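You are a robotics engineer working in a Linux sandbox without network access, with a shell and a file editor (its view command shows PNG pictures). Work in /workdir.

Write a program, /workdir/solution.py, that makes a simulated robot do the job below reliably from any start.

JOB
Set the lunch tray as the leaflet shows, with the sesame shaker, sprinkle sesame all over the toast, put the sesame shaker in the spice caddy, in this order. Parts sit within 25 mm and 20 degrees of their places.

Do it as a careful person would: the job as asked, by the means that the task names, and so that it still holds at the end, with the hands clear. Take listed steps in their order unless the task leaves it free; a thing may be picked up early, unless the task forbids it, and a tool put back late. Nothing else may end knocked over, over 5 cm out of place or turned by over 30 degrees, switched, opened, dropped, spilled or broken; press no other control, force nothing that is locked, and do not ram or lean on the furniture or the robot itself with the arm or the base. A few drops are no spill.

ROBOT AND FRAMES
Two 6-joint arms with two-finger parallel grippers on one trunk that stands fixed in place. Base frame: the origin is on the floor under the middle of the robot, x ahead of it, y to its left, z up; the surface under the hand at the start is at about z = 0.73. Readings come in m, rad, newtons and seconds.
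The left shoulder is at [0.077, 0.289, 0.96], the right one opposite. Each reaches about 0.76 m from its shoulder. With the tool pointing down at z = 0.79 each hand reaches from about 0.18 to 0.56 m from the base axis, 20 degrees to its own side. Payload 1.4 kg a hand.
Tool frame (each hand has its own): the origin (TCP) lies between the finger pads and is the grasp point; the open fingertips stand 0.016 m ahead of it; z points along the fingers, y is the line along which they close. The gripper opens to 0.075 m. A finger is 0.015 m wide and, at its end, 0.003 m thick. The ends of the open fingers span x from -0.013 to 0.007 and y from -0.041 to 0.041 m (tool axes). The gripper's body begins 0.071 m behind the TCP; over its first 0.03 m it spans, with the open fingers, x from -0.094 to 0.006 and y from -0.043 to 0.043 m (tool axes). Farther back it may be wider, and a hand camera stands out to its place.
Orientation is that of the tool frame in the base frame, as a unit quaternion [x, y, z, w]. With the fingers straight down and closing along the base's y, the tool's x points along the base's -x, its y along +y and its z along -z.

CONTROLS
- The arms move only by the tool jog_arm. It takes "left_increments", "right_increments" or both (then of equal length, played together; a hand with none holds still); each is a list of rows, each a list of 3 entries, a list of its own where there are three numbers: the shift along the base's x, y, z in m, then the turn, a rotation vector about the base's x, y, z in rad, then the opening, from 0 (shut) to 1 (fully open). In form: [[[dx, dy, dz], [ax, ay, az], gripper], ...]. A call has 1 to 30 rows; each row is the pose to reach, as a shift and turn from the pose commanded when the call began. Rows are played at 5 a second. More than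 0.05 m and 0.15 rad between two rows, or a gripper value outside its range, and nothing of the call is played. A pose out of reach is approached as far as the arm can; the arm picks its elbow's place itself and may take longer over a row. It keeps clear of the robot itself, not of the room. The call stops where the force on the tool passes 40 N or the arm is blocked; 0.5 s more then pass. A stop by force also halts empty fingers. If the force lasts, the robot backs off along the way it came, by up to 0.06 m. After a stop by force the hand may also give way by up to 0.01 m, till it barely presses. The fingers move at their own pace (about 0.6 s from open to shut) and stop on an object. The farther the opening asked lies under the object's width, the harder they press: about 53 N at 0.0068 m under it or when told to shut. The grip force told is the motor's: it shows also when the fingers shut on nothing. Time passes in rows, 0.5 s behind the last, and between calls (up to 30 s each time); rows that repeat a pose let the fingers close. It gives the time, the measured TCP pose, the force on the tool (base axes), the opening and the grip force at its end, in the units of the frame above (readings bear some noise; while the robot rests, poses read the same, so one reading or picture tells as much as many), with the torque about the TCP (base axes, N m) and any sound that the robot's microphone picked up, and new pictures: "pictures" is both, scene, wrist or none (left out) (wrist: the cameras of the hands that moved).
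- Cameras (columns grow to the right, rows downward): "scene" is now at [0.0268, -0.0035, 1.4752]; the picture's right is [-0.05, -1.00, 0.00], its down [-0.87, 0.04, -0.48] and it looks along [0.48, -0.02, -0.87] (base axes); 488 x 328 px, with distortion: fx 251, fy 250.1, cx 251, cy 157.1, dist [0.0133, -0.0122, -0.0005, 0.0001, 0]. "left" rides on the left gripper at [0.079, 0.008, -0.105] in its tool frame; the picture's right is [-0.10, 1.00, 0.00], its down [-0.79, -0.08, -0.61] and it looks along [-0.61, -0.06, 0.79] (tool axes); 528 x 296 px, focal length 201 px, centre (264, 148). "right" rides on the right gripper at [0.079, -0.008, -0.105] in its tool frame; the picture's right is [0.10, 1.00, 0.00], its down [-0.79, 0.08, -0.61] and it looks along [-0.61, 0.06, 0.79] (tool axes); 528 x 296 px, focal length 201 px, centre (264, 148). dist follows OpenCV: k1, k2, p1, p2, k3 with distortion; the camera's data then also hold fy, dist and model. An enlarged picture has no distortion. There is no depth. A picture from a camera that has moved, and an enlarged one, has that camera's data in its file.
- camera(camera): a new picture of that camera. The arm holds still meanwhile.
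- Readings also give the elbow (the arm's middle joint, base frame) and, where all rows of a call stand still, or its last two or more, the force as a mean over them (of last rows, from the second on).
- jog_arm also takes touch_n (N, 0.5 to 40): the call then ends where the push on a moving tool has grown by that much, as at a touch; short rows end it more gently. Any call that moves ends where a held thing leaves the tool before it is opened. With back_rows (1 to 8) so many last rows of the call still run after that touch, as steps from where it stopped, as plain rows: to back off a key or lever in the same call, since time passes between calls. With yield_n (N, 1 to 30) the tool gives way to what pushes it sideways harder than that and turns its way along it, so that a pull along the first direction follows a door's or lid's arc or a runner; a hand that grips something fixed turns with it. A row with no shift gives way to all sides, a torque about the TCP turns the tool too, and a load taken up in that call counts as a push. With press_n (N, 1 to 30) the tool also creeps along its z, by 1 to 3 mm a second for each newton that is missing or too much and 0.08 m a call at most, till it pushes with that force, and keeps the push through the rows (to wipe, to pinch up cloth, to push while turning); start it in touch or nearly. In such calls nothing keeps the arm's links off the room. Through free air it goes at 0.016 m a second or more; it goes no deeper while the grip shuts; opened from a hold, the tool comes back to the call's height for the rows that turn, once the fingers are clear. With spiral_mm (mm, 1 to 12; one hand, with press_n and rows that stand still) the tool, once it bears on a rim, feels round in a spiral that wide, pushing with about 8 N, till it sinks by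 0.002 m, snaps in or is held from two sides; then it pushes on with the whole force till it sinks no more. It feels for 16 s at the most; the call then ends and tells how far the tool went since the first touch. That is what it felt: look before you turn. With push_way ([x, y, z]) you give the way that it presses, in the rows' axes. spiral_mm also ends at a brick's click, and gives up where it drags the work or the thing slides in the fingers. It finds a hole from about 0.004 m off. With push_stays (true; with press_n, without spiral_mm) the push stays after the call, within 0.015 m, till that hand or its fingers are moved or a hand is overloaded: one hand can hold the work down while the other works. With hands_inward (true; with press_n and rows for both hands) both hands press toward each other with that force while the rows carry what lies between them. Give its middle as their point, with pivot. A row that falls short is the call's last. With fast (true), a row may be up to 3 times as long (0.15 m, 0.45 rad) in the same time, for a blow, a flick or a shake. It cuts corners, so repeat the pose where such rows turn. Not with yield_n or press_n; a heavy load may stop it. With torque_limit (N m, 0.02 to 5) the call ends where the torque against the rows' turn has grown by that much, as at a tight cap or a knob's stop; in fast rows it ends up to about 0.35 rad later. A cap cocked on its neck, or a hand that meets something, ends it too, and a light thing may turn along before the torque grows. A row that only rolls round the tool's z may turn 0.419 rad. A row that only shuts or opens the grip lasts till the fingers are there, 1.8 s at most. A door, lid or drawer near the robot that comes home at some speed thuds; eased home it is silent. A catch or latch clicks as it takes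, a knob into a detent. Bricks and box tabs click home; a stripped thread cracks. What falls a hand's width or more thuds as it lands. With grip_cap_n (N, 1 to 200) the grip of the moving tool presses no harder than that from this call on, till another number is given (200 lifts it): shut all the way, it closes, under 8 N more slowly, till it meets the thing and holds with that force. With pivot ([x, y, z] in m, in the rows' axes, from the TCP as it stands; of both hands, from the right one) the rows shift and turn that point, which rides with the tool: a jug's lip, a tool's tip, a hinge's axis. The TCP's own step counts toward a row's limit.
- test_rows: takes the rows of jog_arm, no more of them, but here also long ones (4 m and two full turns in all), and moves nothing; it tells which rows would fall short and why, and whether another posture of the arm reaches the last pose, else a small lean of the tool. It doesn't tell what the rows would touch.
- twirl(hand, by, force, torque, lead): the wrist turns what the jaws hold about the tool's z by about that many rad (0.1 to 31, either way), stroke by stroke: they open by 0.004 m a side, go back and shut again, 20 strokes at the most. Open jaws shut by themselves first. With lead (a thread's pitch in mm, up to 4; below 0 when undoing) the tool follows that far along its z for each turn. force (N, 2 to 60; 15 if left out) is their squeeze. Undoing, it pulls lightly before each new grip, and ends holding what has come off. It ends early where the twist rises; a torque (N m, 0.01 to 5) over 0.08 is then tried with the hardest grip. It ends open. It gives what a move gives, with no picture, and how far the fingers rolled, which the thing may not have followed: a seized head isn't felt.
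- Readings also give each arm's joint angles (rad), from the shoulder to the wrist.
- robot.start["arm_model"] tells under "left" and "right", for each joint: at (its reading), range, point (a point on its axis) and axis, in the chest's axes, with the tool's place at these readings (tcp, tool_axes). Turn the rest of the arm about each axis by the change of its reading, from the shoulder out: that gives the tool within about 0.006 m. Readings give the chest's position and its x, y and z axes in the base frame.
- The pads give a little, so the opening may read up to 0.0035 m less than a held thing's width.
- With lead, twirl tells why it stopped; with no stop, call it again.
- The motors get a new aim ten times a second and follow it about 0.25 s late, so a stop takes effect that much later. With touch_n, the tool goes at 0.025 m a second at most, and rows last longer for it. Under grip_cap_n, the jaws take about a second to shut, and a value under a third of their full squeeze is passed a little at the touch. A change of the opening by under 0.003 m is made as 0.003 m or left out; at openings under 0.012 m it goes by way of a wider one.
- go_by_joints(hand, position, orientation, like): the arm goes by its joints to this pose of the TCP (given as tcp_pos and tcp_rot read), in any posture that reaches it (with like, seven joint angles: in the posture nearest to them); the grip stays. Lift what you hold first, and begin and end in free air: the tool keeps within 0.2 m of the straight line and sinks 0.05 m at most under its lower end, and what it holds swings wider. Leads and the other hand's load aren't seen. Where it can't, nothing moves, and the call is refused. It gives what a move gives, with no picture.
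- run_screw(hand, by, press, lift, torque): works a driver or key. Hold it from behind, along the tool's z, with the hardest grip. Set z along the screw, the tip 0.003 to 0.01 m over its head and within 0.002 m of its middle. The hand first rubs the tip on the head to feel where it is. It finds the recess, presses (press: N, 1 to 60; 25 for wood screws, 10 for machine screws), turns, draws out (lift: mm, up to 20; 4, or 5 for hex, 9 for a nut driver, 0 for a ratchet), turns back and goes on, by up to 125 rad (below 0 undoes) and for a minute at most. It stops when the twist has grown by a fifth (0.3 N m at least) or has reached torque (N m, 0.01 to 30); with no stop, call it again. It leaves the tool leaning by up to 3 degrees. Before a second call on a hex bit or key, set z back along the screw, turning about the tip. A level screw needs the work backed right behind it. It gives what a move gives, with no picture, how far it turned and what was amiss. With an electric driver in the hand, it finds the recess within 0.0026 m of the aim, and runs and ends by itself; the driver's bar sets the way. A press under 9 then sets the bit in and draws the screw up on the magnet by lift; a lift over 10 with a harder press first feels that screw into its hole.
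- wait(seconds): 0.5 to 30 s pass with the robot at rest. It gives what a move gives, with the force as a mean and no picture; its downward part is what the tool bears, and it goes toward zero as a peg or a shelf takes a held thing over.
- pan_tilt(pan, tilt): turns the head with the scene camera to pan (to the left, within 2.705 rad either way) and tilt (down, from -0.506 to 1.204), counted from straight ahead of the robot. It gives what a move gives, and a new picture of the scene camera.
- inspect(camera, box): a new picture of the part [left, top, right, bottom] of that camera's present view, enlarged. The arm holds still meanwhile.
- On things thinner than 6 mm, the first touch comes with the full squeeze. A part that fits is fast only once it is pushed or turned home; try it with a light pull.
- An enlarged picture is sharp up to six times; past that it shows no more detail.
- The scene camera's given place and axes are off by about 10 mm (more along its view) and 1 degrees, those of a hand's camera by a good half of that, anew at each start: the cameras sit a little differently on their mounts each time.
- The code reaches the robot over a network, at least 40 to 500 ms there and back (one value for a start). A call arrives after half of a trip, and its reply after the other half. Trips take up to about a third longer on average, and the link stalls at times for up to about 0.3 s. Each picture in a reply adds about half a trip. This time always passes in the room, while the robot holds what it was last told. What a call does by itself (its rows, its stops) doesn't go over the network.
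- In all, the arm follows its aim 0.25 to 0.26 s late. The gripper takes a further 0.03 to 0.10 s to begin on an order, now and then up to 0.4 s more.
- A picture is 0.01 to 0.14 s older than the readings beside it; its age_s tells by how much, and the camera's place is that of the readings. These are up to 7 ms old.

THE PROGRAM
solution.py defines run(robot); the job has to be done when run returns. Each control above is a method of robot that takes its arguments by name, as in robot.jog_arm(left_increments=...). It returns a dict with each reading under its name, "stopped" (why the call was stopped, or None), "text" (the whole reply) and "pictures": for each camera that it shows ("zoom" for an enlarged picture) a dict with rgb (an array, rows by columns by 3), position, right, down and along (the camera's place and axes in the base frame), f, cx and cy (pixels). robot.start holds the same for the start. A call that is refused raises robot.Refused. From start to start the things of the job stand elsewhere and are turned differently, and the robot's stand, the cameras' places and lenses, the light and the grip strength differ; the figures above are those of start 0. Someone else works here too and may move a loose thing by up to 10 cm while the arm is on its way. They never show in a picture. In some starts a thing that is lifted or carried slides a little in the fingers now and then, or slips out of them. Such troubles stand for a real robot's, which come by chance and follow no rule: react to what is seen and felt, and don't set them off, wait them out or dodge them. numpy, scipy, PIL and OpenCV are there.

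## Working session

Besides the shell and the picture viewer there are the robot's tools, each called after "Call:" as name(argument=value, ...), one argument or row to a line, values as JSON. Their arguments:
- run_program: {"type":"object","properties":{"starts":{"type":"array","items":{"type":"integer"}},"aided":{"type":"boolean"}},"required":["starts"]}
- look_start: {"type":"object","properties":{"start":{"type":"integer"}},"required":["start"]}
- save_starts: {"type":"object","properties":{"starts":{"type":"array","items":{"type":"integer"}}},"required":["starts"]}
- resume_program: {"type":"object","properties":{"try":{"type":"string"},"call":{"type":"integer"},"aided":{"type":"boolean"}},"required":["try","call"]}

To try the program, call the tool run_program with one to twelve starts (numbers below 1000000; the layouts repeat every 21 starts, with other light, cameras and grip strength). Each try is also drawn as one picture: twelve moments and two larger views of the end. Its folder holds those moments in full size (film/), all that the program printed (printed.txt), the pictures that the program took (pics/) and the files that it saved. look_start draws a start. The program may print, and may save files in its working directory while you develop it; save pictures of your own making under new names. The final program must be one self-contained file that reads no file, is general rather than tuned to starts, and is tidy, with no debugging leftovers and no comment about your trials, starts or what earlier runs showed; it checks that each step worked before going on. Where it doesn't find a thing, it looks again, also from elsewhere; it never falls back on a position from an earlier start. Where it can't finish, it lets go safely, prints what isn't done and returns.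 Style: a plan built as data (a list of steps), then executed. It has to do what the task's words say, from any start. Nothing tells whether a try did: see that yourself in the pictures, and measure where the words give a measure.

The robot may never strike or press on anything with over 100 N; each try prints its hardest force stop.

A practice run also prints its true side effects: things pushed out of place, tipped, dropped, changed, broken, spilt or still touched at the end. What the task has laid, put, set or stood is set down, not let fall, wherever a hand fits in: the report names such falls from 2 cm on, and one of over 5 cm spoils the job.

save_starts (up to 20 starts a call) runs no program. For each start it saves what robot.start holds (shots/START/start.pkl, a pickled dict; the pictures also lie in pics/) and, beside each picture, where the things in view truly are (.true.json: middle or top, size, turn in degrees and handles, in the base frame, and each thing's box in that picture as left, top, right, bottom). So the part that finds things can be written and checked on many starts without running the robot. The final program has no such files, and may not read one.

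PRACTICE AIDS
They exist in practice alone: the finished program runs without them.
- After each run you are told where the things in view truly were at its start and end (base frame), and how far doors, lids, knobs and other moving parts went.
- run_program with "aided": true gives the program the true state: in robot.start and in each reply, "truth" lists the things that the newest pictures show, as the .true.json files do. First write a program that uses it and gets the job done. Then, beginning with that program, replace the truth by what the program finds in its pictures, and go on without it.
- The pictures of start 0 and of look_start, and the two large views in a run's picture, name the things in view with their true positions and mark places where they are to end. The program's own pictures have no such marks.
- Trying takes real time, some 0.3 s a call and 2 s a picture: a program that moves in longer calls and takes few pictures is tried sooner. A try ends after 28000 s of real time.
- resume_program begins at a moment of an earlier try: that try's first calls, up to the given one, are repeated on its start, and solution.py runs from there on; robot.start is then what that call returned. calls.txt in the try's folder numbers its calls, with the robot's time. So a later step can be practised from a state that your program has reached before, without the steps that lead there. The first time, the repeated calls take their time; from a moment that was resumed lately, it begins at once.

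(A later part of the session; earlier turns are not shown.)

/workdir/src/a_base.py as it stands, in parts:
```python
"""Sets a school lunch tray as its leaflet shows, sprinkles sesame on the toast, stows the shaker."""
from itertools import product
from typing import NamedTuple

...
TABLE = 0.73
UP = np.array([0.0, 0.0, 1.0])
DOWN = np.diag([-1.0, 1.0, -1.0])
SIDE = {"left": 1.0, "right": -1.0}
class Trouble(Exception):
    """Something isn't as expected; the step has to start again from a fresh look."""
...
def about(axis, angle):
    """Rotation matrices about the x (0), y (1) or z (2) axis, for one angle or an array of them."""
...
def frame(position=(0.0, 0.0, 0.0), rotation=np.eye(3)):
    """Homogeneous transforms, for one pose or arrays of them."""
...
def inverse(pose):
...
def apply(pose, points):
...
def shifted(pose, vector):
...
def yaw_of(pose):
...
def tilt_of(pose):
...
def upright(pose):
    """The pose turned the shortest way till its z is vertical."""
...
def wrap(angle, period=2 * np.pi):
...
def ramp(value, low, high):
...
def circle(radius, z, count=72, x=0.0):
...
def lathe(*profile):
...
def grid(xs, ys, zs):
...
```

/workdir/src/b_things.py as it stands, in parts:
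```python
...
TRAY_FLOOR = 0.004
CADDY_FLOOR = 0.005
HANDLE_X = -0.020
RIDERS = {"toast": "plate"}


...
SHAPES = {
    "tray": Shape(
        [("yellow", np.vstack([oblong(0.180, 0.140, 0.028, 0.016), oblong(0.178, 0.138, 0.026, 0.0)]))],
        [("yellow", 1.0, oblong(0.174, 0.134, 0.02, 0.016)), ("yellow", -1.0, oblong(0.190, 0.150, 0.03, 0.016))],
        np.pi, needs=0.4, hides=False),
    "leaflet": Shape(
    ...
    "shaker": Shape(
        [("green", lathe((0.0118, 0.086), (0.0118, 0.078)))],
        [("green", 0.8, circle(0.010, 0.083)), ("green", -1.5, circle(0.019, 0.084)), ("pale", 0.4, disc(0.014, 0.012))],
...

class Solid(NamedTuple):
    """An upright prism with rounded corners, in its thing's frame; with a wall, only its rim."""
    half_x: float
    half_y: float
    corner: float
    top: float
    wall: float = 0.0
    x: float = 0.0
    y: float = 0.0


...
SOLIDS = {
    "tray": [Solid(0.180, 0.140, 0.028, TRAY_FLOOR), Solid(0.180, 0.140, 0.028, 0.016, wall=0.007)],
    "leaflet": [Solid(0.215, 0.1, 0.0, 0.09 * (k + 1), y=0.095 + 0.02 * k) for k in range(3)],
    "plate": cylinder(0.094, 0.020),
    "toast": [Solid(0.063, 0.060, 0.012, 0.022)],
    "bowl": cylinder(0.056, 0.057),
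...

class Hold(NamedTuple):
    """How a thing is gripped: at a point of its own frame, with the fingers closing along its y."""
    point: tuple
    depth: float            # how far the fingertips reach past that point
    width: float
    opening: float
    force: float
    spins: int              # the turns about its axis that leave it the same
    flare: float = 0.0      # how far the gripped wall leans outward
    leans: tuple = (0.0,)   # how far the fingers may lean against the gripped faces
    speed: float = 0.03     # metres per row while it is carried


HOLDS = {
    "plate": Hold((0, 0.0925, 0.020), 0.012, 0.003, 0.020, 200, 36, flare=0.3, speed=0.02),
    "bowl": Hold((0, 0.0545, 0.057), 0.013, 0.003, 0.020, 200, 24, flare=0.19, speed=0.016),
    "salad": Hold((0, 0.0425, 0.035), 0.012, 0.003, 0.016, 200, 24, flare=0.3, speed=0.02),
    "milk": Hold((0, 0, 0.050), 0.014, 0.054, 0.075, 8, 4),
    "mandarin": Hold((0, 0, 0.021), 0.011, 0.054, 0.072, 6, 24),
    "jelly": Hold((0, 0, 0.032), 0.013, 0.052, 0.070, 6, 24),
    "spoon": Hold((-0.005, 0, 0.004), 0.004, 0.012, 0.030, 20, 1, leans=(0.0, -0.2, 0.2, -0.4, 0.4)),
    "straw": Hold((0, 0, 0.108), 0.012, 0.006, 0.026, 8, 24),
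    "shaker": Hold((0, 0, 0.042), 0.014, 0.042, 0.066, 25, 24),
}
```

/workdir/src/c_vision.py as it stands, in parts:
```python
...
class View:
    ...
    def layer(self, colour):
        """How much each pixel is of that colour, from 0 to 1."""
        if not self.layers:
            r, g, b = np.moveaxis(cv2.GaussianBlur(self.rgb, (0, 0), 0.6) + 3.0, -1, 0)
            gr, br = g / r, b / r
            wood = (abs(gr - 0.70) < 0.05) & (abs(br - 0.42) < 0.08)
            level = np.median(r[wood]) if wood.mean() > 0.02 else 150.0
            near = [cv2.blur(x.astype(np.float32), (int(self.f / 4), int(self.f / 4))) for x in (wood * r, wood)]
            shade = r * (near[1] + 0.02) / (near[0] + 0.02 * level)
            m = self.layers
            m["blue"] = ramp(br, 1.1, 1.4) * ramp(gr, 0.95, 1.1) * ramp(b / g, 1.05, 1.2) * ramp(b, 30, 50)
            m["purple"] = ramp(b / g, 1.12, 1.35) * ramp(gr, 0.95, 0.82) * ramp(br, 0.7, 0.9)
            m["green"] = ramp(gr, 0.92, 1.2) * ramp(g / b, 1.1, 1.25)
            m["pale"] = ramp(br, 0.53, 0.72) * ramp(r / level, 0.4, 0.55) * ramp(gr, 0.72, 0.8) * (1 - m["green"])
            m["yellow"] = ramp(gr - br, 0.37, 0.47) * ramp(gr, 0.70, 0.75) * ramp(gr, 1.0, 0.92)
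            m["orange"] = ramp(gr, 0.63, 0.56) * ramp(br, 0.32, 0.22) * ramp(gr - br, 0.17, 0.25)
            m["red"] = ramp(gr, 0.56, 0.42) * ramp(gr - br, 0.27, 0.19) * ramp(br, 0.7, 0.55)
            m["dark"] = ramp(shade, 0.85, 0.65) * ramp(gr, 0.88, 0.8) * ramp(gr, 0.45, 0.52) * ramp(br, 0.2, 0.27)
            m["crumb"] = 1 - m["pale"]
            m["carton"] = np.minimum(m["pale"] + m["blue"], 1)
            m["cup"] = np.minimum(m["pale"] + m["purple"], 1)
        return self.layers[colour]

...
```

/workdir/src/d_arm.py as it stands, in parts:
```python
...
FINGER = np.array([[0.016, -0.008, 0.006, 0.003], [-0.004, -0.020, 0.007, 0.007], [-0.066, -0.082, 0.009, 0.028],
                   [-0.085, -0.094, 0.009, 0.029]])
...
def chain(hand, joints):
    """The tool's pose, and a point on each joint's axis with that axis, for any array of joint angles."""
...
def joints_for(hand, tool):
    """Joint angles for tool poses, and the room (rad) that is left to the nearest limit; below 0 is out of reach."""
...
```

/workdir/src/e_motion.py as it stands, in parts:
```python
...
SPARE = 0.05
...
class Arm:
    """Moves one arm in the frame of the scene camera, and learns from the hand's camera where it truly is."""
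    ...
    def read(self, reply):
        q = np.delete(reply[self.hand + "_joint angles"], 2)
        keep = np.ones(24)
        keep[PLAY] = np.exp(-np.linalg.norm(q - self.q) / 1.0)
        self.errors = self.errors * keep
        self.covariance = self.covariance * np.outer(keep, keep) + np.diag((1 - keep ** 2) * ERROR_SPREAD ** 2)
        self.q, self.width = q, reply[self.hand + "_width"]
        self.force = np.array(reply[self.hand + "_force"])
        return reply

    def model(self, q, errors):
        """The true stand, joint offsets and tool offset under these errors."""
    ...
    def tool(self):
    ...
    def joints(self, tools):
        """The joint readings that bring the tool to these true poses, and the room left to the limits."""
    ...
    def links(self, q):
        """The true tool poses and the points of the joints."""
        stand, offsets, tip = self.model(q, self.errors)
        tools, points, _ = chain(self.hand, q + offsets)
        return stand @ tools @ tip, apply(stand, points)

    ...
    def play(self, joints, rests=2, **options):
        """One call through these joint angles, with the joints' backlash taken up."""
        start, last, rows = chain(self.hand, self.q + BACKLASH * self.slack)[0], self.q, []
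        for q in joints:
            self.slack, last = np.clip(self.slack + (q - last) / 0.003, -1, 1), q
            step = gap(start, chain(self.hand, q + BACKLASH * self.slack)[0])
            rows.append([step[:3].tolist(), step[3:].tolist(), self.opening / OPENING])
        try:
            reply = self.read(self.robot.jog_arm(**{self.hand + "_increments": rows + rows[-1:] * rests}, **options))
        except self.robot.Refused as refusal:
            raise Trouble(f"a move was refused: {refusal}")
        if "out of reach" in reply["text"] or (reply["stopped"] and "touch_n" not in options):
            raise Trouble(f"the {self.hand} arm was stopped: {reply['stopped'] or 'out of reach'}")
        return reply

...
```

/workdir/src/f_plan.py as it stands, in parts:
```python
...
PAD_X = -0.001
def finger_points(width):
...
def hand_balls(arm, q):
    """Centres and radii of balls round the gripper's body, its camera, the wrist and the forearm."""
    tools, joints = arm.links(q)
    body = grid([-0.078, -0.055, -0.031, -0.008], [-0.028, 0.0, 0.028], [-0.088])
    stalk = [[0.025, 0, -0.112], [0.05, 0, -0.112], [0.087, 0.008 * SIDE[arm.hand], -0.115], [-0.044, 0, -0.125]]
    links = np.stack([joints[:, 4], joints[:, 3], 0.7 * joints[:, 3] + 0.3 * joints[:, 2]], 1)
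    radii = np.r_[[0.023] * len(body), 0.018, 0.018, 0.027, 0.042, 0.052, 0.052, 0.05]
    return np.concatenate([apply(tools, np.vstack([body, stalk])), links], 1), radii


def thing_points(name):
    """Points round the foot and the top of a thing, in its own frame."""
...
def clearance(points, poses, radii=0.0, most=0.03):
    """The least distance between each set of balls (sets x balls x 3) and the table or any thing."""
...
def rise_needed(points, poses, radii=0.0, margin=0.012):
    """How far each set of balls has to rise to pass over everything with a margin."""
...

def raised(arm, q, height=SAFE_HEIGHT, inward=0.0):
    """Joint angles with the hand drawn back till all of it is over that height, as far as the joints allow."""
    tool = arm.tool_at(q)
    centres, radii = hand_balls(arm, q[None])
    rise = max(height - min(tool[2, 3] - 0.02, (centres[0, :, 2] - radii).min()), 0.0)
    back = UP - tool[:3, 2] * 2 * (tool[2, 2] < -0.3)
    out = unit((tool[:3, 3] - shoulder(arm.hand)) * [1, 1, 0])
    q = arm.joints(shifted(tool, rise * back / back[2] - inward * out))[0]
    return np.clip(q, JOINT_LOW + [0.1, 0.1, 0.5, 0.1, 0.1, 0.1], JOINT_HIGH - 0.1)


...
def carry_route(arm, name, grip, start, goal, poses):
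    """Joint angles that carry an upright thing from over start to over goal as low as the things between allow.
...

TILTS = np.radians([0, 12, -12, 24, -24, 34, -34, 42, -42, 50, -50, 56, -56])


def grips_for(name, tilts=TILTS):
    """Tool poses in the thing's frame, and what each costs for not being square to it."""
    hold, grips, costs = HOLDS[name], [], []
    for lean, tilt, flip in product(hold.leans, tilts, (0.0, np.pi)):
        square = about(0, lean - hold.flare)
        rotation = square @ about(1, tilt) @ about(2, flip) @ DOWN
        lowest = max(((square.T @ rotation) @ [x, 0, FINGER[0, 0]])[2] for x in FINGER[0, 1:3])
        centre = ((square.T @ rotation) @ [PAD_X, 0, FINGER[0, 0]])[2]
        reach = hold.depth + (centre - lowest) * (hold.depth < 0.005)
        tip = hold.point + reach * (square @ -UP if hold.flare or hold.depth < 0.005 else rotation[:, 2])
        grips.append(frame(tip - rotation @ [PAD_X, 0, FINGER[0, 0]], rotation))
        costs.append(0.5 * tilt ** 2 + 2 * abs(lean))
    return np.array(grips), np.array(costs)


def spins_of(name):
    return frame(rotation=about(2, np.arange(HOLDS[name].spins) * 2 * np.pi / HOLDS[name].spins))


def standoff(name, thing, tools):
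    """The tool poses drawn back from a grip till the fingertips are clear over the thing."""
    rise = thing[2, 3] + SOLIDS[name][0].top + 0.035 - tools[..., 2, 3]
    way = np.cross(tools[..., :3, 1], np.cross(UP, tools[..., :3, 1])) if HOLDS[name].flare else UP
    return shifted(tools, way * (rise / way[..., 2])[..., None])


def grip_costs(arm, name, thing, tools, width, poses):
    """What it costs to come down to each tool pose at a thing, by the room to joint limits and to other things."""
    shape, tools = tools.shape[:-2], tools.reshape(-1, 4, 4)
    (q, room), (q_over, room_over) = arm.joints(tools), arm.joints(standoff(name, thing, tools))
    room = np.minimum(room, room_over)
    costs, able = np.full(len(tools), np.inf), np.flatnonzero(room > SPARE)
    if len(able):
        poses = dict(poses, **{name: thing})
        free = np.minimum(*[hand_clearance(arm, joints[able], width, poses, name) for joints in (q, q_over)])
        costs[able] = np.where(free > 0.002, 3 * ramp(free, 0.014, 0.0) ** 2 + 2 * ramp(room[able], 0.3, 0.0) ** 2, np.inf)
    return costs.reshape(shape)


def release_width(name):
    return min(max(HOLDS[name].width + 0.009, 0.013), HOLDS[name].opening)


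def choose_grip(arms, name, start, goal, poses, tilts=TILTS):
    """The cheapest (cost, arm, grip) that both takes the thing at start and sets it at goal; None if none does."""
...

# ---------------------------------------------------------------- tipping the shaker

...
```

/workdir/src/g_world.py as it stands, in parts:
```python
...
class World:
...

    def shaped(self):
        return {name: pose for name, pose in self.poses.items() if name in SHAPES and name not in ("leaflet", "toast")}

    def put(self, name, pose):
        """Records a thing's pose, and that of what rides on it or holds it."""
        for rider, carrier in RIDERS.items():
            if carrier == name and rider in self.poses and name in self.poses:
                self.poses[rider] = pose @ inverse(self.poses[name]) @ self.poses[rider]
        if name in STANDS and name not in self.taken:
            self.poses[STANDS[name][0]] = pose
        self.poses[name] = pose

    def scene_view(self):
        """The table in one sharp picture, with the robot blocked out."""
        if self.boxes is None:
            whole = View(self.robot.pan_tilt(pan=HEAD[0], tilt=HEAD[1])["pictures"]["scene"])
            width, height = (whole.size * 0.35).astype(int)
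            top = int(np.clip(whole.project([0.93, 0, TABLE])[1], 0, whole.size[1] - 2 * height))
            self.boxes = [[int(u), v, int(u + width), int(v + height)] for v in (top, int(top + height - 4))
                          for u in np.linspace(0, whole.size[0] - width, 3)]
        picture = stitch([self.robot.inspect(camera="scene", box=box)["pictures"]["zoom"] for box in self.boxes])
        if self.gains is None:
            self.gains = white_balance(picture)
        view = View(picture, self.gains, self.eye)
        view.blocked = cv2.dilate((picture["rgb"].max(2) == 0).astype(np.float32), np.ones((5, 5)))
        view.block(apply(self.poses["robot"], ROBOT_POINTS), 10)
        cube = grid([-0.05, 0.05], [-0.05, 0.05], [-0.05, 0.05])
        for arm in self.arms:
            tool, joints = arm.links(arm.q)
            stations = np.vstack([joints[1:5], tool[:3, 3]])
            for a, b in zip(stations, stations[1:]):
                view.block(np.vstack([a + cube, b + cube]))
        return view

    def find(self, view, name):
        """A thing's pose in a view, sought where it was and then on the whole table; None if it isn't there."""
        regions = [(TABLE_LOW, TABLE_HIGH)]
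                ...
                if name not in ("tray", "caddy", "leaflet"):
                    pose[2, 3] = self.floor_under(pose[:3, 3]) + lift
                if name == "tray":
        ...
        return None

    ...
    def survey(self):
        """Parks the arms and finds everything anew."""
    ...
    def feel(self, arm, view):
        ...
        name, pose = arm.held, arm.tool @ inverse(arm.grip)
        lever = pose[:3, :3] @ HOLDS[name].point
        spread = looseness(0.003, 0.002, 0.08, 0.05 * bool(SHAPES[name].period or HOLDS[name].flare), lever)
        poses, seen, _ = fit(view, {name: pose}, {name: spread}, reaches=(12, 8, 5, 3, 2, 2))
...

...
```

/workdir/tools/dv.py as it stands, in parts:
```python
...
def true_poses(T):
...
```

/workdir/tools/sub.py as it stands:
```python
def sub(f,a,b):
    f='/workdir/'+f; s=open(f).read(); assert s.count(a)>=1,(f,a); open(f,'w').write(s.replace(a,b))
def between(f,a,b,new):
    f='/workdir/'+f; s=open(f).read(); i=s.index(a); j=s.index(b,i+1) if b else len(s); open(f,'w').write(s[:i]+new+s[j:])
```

View /tmp/a.png

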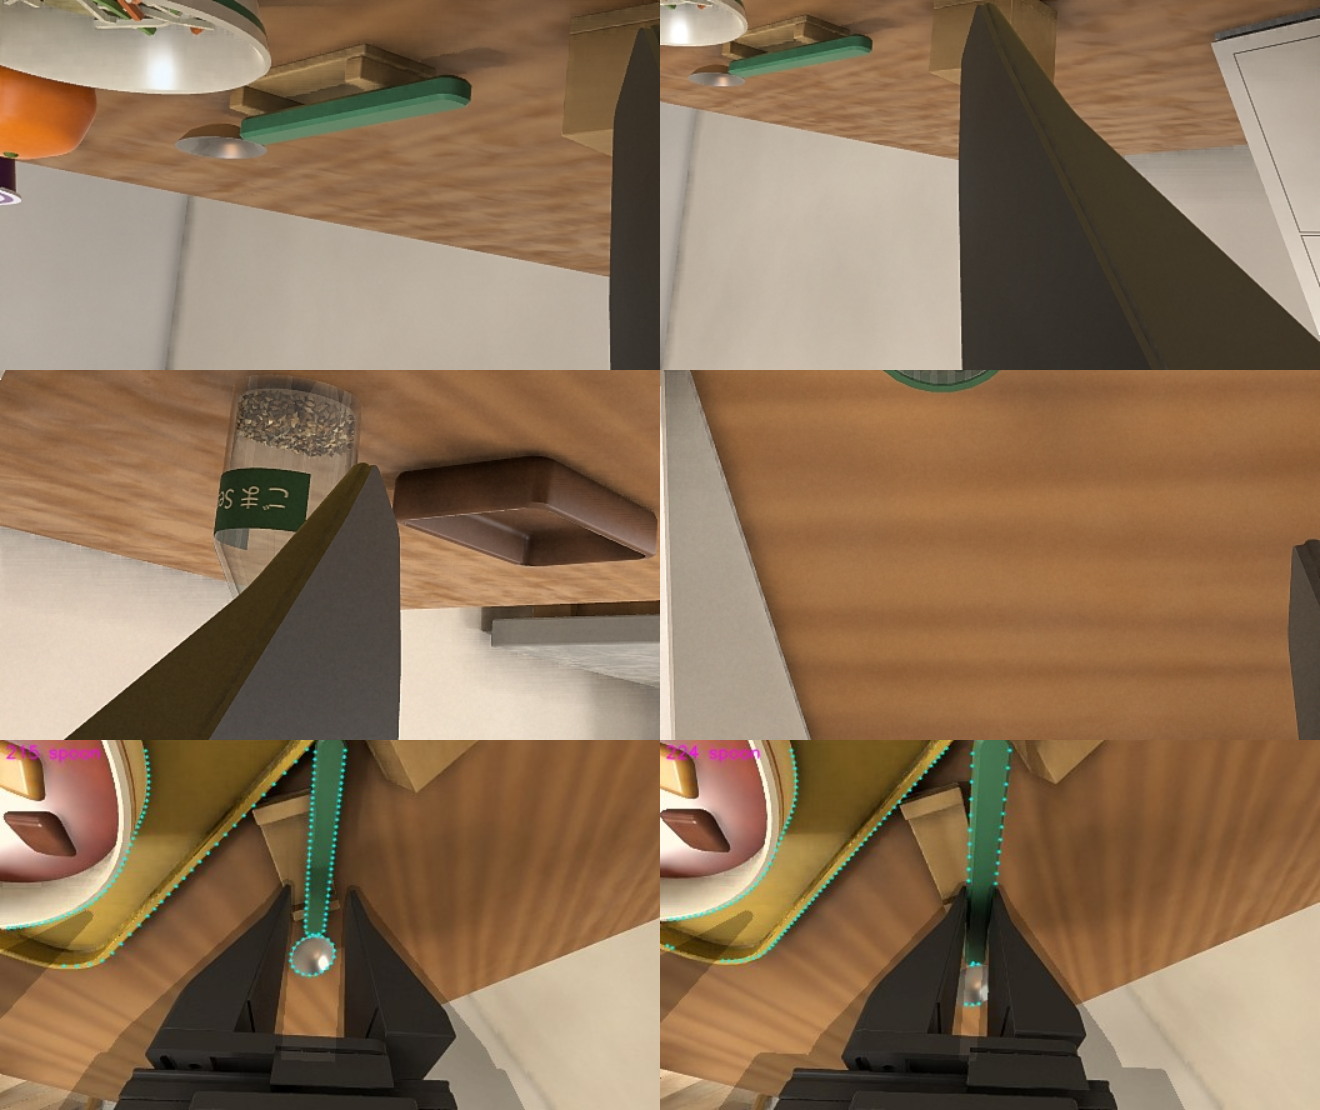

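```bash
cd /workdir; cp -r src src_v1; cat > /tmp/e1.py <<'E'
exec(open('/workdir/tools/sub.py').read())
sub('src/a_base.py','from itertools import product\nfrom typing import NamedTuple','from itertools import product\nfrom typing import Callable, NamedTuple')
# things
sub('src/b_things.py','RIDERS = {"toast": "plate"}\n','MILK_TOP = 0.072\n')
sub('src/b_things.py','[("green", lathe((0.0118, 0.086), (0.0118, 0.078)))]','[("collar", lathe((0.0118, 0.086), (0.0118, 0.078)))]')
sub('src/b_things.py','}\n\n\n\nclass Solid','}\n\n\nclass Solid')
between('src/b_things.py','class Hold(NamedTuple)',None,'''class Hold(NamedTuple):
    """How a thing is gripped: at one of some points of its own frame, with the fingers closing along its y."""
    points: list
    depth: float            # how far the fingertips reach past that point
    width: float
    opening: float
    force: float
    spins: int              # the turns about its axis that leave it the same
    flare: float = 0.0      # how far the gripped wall leans outward
    leans: tuple = (0.0,)   # how far the fingers may lean against the gripped faces
    speed: float = 0.03     # metres per row while it is carried


HOLDS = {
    "plate": Hold([(0, 0.0925, 0.020)], 0.012, 0.003, 0.020, 200, 36, flare=0.3, speed=0.02),
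    "bowl": Hold([(0, 0.0545, 0.057)], 0.013, 0.003, 0.020, 200, 24, flare=0.19, speed=0.016),
    "salad": Hold([(0, 0.0425, 0.035)], 0.012, 0.003, 0.016, 200, 24, flare=0.3, speed=0.02),
    "milk": Hold([(0, 0, 0.050)], 0.014, 0.054, 0.075, 8, 4),
    "mandarin": Hold([(0, 0, 0.021)], 0.011, 0.054, 0.072, 6, 24),
    "jelly": Hold([(0, 0, 0.032)], 0.013, 0.052, 0.070, 6, 24),
    "spoon": Hold([(x, 0, 0.004) for x in (-0.005, -0.018, -0.060)], 0.004, 0.012, 0.026, 25, 1,
                  leans=tuple(np.linspace(-0.72, 0.72, 13))),
    "straw": Hold([(0, 0, 0.108), (0, 0, 0.094)], 0.012, 0.005, 0.026, 8, 24),
    "shaker": Hold([(0, 0, 0.048)], 0.014, 0.042, 0.066, 25, 24),
}


def riders(name, poses):
    """What lies on the named thing or sticks in it."""
    return [rider for rider, carrier in (("toast", "plate"), ("straw", "milk")) if carrier == name
            and rider in poses and name in poses and np.linalg.norm((poses[rider] - poses[name])[:2, 3]) < 0.028]


def without(poses, name):
    """All things but one and its riders."""
    return {other: pose for other, pose in poses.items() if other not in (name, *riders(name, poses))}
''')
sub('src/c_vision.py','''            m["crumb"] =''','''            m["collar"] = np.maximum(m["green"], ramp(np.maximum(r, g) / level, 0.25, 0.15))
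            m["crumb"] =''')
# arm
sub('src/e_motion.py','''        """The true tool poses and the points of the joints."""
        stand, offsets, tip = self.model(q, self.errors)
        tools, points, _ = chain(self.hand, q + offsets)
        return stand @ tools @ tip, apply(stand, points)''','''        """The true tool poses, and the points and axes of the joints."""
        stand, offsets, tip = self.model(q, self.errors)
        tools, points, axes = chain(self.hand, q + offsets)
        return stand @ tools @ tip, apply(stand, points), axes''')
sub('src/e_motion.py','''        if "out of reach" in reply["text"] or''','''        if self.held and self.width < 0.4 * HOLDS[self.held].width:
            name, self.held = self.held, None
            raise Trouble(f"the {name} slipped out of the fingers")
        if "out of reach" in reply["text"] or''')
sub('src/e_motion.py','''(reply["stopped"] and "touch_n" not in options):''','''reply["stopped"]:''')
sub('src/e_motion.py','''        self.force = np.array(reply[self.hand + "_force"])\n''','')
# planner
sub('src/f_plan.py','''    tools, joints = arm.links(q)
''','''    tools, joints, axes = arm.links(q)
''')
sub('src/f_plan.py','''    links = np.stack([joints[:, 4], joints[:, 3], 0.7 * joints[:, 3] + 0.3 * joints[:, 2]], 1)
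    radii = np.r_[[0.023] * len(body), 0.018, 0.018, 0.027, 0.042, 0.052, 0.052, 0.05]''','''    links = np.stack([joints[:, 4], joints[:, 4] - 0.05 * SIDE[arm.hand] * -axes[:, 4], joints[:, 3],
                      0.7 * joints[:, 3] + 0.3 * joints[:, 2]], 1)
    radii = np.r_[[0.023] * len(body), 0.018, 0.018, 0.027, 0.042, 0.052, 0.042, 0.052, 0.05]'''.replace('- 0.05 * SIDE[arm.hand] * -axes','+ 0.05 * SIDE[arm.hand] * axes'))
sub('src/f_plan.py','''def raised(arm''','''def way_back(tools):
    """The shift that draws each hand back and raises it by 1."""
    way = UP - 2 * tools[..., :3, 2] * (tools[..., 2:3, 2] < -0.3)
    return way / way[..., 2:]


def raised(arm''')
sub('src/f_plan.py','''    back = UP - tool[:3, 2] * 2 * (tool[2, 2] < -0.3)\n''','')
sub('src/f_plan.py','rise * back / back[2] - inward','rise * way_back(tool) - inward')
between('src/f_plan.py','TILTS = ','def spins_of','''TILTS = np.radians([0, 12, -12, 24, -24, 34, -34, 42, -42, 50, -50, 56, -56])


def grips_for(name, leans=None):
    """Tool poses in the thing's frame, and what each costs for not being square to it."""
    hold, grips, costs = HOLDS[name], [], []
    for point, lean, tilt, flip in product(hold.points, leans or hold.leans, TILTS, (0.0, np.pi)):
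        square = about(0, lean - hold.flare)
        rotation = square @ about(1, tilt) @ about(2, flip) @ DOWN
        lowest = max(((square.T @ rotation) @ [x, 0, FINGER[0, 0]])[2] for x in FINGER[0, 1:3])
        centre = ((square.T @ rotation) @ [PAD_X, 0, FINGER[0, 0]])[2]
        reach = hold.depth + (centre - lowest) * (hold.depth < 0.005)
        tip = point + reach * (square @ -UP if hold.flare or hold.depth < 0.005 else rotation[:, 2])
        grips.append(frame(tip - rotation @ [PAD_X, 0, FINGER[0, 0]], rotation))
        costs.append(0.5 * tilt ** 2 + 2 * abs(lean) + 10 * np.linalg.norm(np.subtract(point, hold.points[0])))
    return np.array(grips), np.array(costs)


''')
between('src/f_plan.py','def standoff','def grip_costs','''def standoff(name, thing, tools):
    """The tool poses drawn back from a grip till the fingertips are clear over the thing."""
    rise = thing[2, 3] + SOLIDS[name][0].top + 0.035 - tools[..., 2, 3]
    way = np.cross(tools[..., :3, 1], np.cross(UP, tools[..., :3, 1])) if HOLDS[name].width < 0.015 else way_back(tools)
    return shifted(tools, way * (rise / way[..., 2])[..., None])


def release_width(name):
    return min(max(HOLDS[name].width + 0.009, 0.013), HOLDS[name].opening)


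def release_pose(name, thing, grips):
    """The tool poses that hold a thing at its place, or as little over it as keeps the fingertips off the floor."""
    lowest = apply(grips, finger_points(release_width(name)))[..., 2].min(-1)
    return shifted(thing @ grips, np.maximum(-lowest, 0)[..., None] * UP)


''')
between('src/f_plan.py','def release_width(name):\n    return min(max(HOLDS[name].width + 0.009, 0.013), HOLDS[name].opening)\n\n\ndef choose_grip','# ---------------------------------------------------------------- tipping','''def choose_grip(arms, name, start, goal, poses, further=None):
    """The cheapest (cost, arm, grip) that both takes the thing at start and sets it at goal; None if none does.

    further(arm, grip) is what a grip costs for the work between the two.
    """
    grips, costs = grips_for(name)
    spins, options = spins_of(name), []
    standing = {other: pose for other, pose in poses.items() if other != name}
    others = without(poses, name)
    for arm in arms:
        take = grip_costs(arm, name, start, start @ spins[:, None] @ grips, HOLDS[name].opening, standing)
        leave = grip_costs(arm, name, goal, release_pose(name, goal, spins[:, None] @ grips), release_width(name), others)
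        yaws = np.arange(len(spins)) * 2 * np.pi / len(spins)
        turning = 0.15 * abs(wrap(yaw_of(goal) - yaw_of(start) + yaws - yaws[:, None]))
        total = take[:, None] + leave + turning[..., None] + costs
        for g in np.flatnonzero(np.isfinite(total).any((0, 1))) if further else []:
            total[..., g] += further(arm, grips[g])
        for k in np.argsort(total, None)[np.arange(16) ** 2 % total.size]:
            i, j, g = np.unravel_index(k, total.shape)
            if np.isfinite(total[i, j, g]):
                options.append((total[i, j, g], arm, spins[i] @ grips[g], goal @ spins[j] @ inverse(spins[i])))
    for cost, arm, grip, end in sorted(options, key=lambda option: option[0]):
        way = carry_route(arm, name, grip, upright(start), end, others)
        if way:
            return cost + way[0], arm, grip
    return None


def free_spots(name, poses):
    """Points of the table and the tray where a thing can stand well clear of all else."""
    spots = grid(np.arange(0.24, 0.62, 0.02), np.arange(-0.56, 0.50, 0.02), [TABLE])
    spots[:, 2] = [floor_under(spot, poses) for spot in spots]
    radius = np.linalg.norm(thing_points(name)[:, :2], axis=1).max() + 0.016
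    foot = lathe(*[(r, 0.003) for r in np.linspace(0, radius, 8)])[::3]
    return spots[clearance(spots[:, None] + foot, without(poses, name)) > 0.002]


def floor_under(point, poses):
    """The height of what a thing with its middle at that point stands on."""
    for name in ("caddy", "tray"):
        floor = SOLIDS[name][0]
        if name in poses and np.all(abs(apply(inverse(poses[name]), point)[:2]) < floor[:2]):
            return TABLE + floor.top
    return TABLE


def spread_out(spots, count, spacing=0.05):
    """The first spots of a list that keep some distance from each other."""
    chosen = []
    for spot in spots:
        if len(chosen) < count and all(np.linalg.norm(spot - other) > spacing for other in chosen):
            chosen.append(spot)
    return chosen


def choose_relay(arms, name, goal, poses, further=None):
    """A free pose that one grip can bring the thing to, and another from there to its goal; None if there is none."""
    start, options = poses[name], []
    spots = free_spots(name, poses)
    spots = spots[np.argsort(np.linalg.norm(spots[:, :2] - (goal[:2, 3] + [0.36, -0.1]) / 2, axis=1))]
    yaws = yaw_of(start) + np.array([0.0, 0.5, -0.5] if SHAPES[name].period else [0.0])
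    for spot, yaw in product(spread_out(spots, 40), yaws):
        pose = frame(spot, about(2, yaw))
        first = choose_grip(arms, name, start, pose, poses)
        second = first and choose_grip(arms, name, pose, goal, dict(without(poses, name), **{name: pose}), further)
        if second:
            options.append((first[0] + second[0], pose))
        if len(options) == 5:
            break
    return min(options, key=lambda option: option[0])[1] if options else None


''')
E
python3 /tmp/e1.py && sed -n '/^def hand_balls/,/^def thing_points/p' src/f_plan.py; python3 - <<'E'
exec(open('/workdir/tools/dv.py').read())
for h in SIDE:
    q=joints_for(h,frame([0.35,0.3*SIDE[h],0.85],DOWN))[0]; t,p,a=chain(h,q); print(h,a[4]*SIDE[h],t[:3,0])
E
```

```text
def hand_balls(arm, q):
    """Centres and radii of balls round the gripper's body, its camera, the wrist and the forearm."""
    tools, joints, axes = arm.links(q)
    body = grid([-0.078, -0.055, -0.031, -0.008], [-0.028, 0.0, 0.028], [-0.088])
    stalk = [[0.025, 0, -0.112], [0.05, 0, -0.112], [0.087, 0.008 * SIDE[arm.hand], -0.115], [-0.044, 0, -0.125]]
    links = np.stack([joints[:, 4], joints[:, 4] + 0.05 * SIDE[arm.hand] * axes[:, 4], joints[:, 3],
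                      0.7 * joints[:, 3] + 0.3 * joints[:, 2]], 1)
    radii = np.r_[[0.023] * len(body), 0.018, 0.018, 0.027, 0.042, 0.052, 0.042, 0.052, 0.05]
    return np.concatenate([apply(tools, np.vstack([body, stalk])), links], 1), radii


def thing_points(name):
left [ 1. -0.  0.] [-1.  0. -0.]
right [ 1. -0.  0.] [-1.  0. -0.]
```

```bash
cd /workdir; cat > /tmp/e2.py <<'E'
exec(open('/workdir/tools/sub.py').read())
between('src/f_plan.py','# ---------------------------------------------------------------- tipping',None,'''def sight_cost(arm, grip):
    """What a grip on the straw costs for the view that the hand's camera has of its tip."""
    camera = grip @ arm.mount
    tip = inverse(camera)[:3, 3]
    return (np.linalg.norm(camera[:2, 3]) / camera[2, 3]) ** 2 if -0.68 < tip[1] / tip[2] < -0.2 else np.inf


# ---------------------------------------------------------------- tipping the shaker

POUR_ANGLES = np.radians(np.linspace(0, 125, 11))
MOUTH = np.array([0.0, 0.0, 0.086])
SHAKER_POINTS = np.vstack([circle(0.021, 0.0, 8), circle(0.021, 0.055, 8), circle(0.012, 0.086, 4)])


def pour_poses(arm, grip, spots, poses, heading, spin):
    """The shaker's poses, as low as is clear: upright, tipping over the spots' middle, then tipped over each spot.

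    It tips toward heading, turned by spin about its own axis; both are columns, with a row of poses for each entry.
    """
    angles = np.r_[POUR_ANGLES, [POUR_ANGLES[-1]] * len(spots)]
    mouths = np.vstack([[spots.mean(0)] * len(POUR_ANGLES), spots])
    rotations = about(2, heading) @ about(1, angles) @ about(2, spin)
    shakers = frame(mouths - rotations @ MOUTH, rotations)
    q, room = arm.joints(shifted(shakers, 0.07 * UP) @ grip)
    shakers = shakers[(room.min(1) > 0) & (abs(np.diff(q, axis=1)).max((1, 2)) < 1.0)]
    if not len(shakers):
        return shakers
    flat = shakers.reshape(-1, 4, 4)
    carried = np.vstack([SHAKER_POINTS, apply(grip, finger_points(HOLDS["shaker"].width))])
    centres, radii = hand_balls(arm, arm.joints(flat @ grip)[0])
    rise = np.maximum(rise_needed(apply(flat, carried), poses, margin=0.022), rise_needed(centres, poses, radii, 0.014))
    return shifted(flat, np.outer(rise, UP)).reshape(shakers.shape)


def choose_pour(arm, grip, spots, poses):
    """The cheapest way to tip the shaker over the spots: its cost, and its row of pour_poses()."""
    turns = np.arange(24) * np.pi / 12
    heading, spin = (x.reshape(-1, 1) for x in np.meshgrid(turns, turns))
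    shakers = pour_poses(arm, grip, spots, without(poses, "shaker"), heading, spin)
    if not len(shakers):
        return np.inf, None
    room = arm.joints(shakers @ grip)[1].min(1)
    fall = (shakers[..., :3, :3] @ MOUTH + shakers[..., :3, 3])[:, len(POUR_ANGLES):, 2] - spots[:, 2]
    costs = np.where(room > SPARE, 20 * (fall.max(1) + fall.mean(1)) + 2 * ramp(room, 0.3, 0.0) ** 2, np.inf)
    return costs.min(), shakers[np.argmin(costs)]
''')
g='src/g_world.py'
between(g,'    def floor_under','    def shaped','')
sub(g,'self.floor_under(pose[:3, 3])','floor_under(pose[:3, 3], self.poses)')
sub(g,'''        for rider, carrier in RIDERS.items():
            if carrier == name and rider in self.poses and name in self.poses:
                self.poses[rider] = pose @ inverse(self.poses[name]) @ self.poses[rider]
''','''        for rider in riders(name, self.poses):
            self.poses[rider] = pose @ inverse(self.poses[name]) @ self.poses[rider]
''')
sub(g,'tool, joints = arm.links(arm.q)','tool, joints, _ = arm.links(arm.q)')
sub(g,"lever = pose[:3, :3] @ HOLDS[name].point\n","lever = arm.tool[:3, 3] - pose[:3, 3]\n")
E
python3 /tmp/e2.py; cat > /tmp/p1.py <<'E'
exec(open('/workdir/tools/dv.py').read())
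import json
PL={'plate':(-72,-31),'bowl':(106,-24),'salad':(25,83),'milk':(136,90),'straw':(136,90),'mandarin':(-135,98),'jelly':(-62,100),'spoon':(86,-107),'shaker':None}
class R: pass
def layout(i):
    T={}
    for f in glob.glob(f'shots/{i}/pics/*.true.json'):
        j=json.load(open(f)); j=j if isinstance(j,list) else j.get('things',j)
        for t in j: T[t['name']]=t
    if i<10: T.update(pickle.load(open(f'runs/007_start{i}/survey.pkl','rb'))['T'])
    return T
def setup(i):
    T=layout(i); P=true_poses(T); r=R(); r.start=pickle.load(open(f'shots/{i}/start.pkl','rb'))
    arms=[Arm(r,h) for h in SIDE]
    y=yaw_of(P['tray']); y=y if abs(wrap(y+np.radians(125)))<np.pi/2 else y+np.pi
    P['tray']=frame(P['tray'][:3,3],about(2,y)); P['robot']=frame([0,0,TABLE])
    if 'plate' in P: P['toast']=P['plate']@frame(rotation=about(2,np.pi/2))
    if 'spoon' in P: P['rest']=P['spoon']
    if 'straw' in P: P['holder']=P['straw']
    if 'caddy' in P: P['caddy'][2,3]=TABLE
    P['leaflet']=frame([P['tray'][0,3]+0.25,P['tray'][1,3],TABLE],about(2,-np.pi/2))
    return P,arms
for i in map(int,sys.argv[1:]):
    P,arms=setup(i); s=''
    for n,xy in PL.items():
        t0=time.time(); fur=None
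        if n=='shaker':
            if 'caddy' not in P: continue
            goal=P['caddy']@frame([0,0,CADDY_FLOOR]); spots=apply(P['toast'],grid([-0.033,0.033],[-0.033,0.033],[0.022]))
            fur=lambda a,g: choose_pour(a,g,spots,P)[0]
        else: goal=P['tray']@frame([xy[0]/1000,xy[1]/1000,TRAY_FLOOR])
        if n=='straw': fur=sight_cost; goal=shifted(goal,0.003*UP)
        if n in P:
            c=choose_grip(arms,n,P[n],goal,P,fur)
            if c is None:
                r=choose_relay(arms,n,goal,P,fur) if n!='straw' else None
                s+=' %s:%s'%(n[:3],'NONE' if r is None else 'RELAY(%.2f,%.2f)'%tuple(r[:2,3]))
            else: s+=' %s:%s%.1f/%d'%(n[:3],c[1].hand[0],c[0],180-np.degrees(tilt_of(c[2])))
            if time.time()-t0>5: s+='[%ds]'%(time.time()-t0)
        else: s+=' %s:?'%n[:3]
        if n=='plate': P['toast']=goal
        P[n]=goal
    print(i,s,flush=True)
E
export OMP_NUM_THREADS=1; (python3 /tmp/p1.py 0 1 2 3 4 5 6 7 8 9 > /tmp/o1.txt 2>&1 &  python3 /tmp/p1.py 10 11 12 13 14 15 16 17 18 19 > /tmp/o2.txt 2>&1; wait); cat /tmp/o1.txt /tmp/o2.txt
```

```text
0  pla:l0.6/17 bow:r0.2/10 sal:r0.5/17 mil:r0.3/11 str:r1.0/24 man:r1.6/34 jel:r1.1/34 spo:r1.4/24 sha:l3.7/56
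1  pla:l0.5/17 bow:r0.2/10 sal:r0.3/17 mil:r0.4/0 str:r1.4/34 man:r1.0/34 jel:r1.0/24 spo:r1.4/24 sha:l4.3/56
2  pla:r0.5/17 bow:r0.2/10 sal:r0.3/17 mil:r0.3/0 str:r1.0/24 man:r1.0/34 jel:r0.7/24 spo:r1.4/24 sha:l3.6/56
3  pla:l0.6/17 bow:r0.3/10 sal:r0.3/17 mil:r0.6/34 str:r1.1/24 man:r0.9/34 jel:r0.5/24 spo:RELAY(0.36,-0.16)[7s] sha:l3.5/56
4  pla:r0.5/17 bow:r0.2/10 sal:r0.3/17 mil:r0.2/0 str:r0.7/11 man:r1.0/34 jel:r1.2/34 spo:r1.4/24 sha:l3.8/56
5  pla:l1.2/17 bow:r0.4/10 sal:r0.3/17 mil:r0.2/0 str:r1.1/24 man:r1.2/34 jel:r0.7/24 spo:NONE[32s] sha:l5.5/56
6  pla:l0.5/17 bow:r0.2/10 sal:NONE mil:r0.5/34 str:r1.4/34 man:RELAY(0.28,0.10) jel:RELAY(0.28,0.00) spo:r2.5/29 sha:l3.8/56
7  pla:l0.5/17 bow:l0.2/10 sal:r0.4/20 mil:r0.5/34 str:r0.6/11 man:r1.0/34 jel:r0.7/24 spo:r1.5/24 sha:l4.1/56
8  pla:l0.5/17 bow:r0.2/10 sal:r0.3/17 mil:r0.3/0 str:r1.9/34 man:r1.0/34 jel:r1.3/41 spo:r1.5/6 sha:l4.0/56
9  pla:r0.5/17 bow:r0.2/10 sal:r0.3/17 mil:r0.5/11 str:r1.1/24 man:r1.0/34 jel:r0.7/24 spo:r2.3/24 sha:r7.4/56
10  pla:l0.5/17 bow:r0.2/10 sal:r0.3/17 mil:r0.2/11 str:r1.4/34 man:RELAY(0.38,-0.18) jel:r1.7/41 spo:r1.8/18 sha:l3.8/56
11  pla:l0.6/17 bow:r0.2/10 sal:r0.2/17 mil:r1.6/50 str:r1.0/24 man:r0.9/24 jel:r0.5/24 spo:r4.4/34 sha:l3.9/56
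12  pla:l0.6/17 bow:r0.2/10 sal:r0.3/17 mil:r0.5/34 str:r1.4/34 man:RELAY(0.28,-0.10) jel:r1.6/41 spo:r1.4/24 sha:l3.6/56
13  pla:l0.5/17 bow:r0.2/10 sal:r0.5/17 mil:r0.4/0 str:r0.7/11 man:r1.6/34 jel:r1.6/41 spo:r1.3/24 sha:l3.7/56
14  pla:l0.5/17 bow:r0.2/10 sal:r0.2/17 mil:r0.6/0 str:r0.6/11 man:r0.7/34 jel:r0.9/41 spo:r2.9/13
15  pla:r0.5/17 bow:r0.2/10 sal:r0.5/17 mil:RELAY(0.44,-0.30) str:r0.6/11 man:r1.0/34 jel:r0.7/24 spo:r2.0/24 sha:l3.8/56
16  pla:l0.6/17 bow:r0.2/10 sal:r0.5/17 mil:r0.5/11 str:r1.0/24 man:r2.5/34 jel:r1.0/34 spo:r2.1/24 sha:l3.4/56
17  pla:l0.6/17 bow:r0.2/10 sal:r0.3/17 mil:r0.3/11 str:r1.3/34 man:r3.0/41 jel:r1.0/34 spo:r2.4/27 sha:l3.4/56
18  pla:l0.5/17 bow:r0.3/10 sal:r0.4/17 mil:NONE str:r1.0/24 man:RELAY(0.40,-0.16) jel:RELAY(0.34,-0.16) spo:r1.5/11 sha:l3.7/56
19  pla:l0.6/17 bow:r0.2/10 sal:r0.5/17 mil:r0.4/0 str:r0.6/11 man:r1.2/24 jel:r0.7/24 spo:r1.6/24 sha:l3.6/56
```

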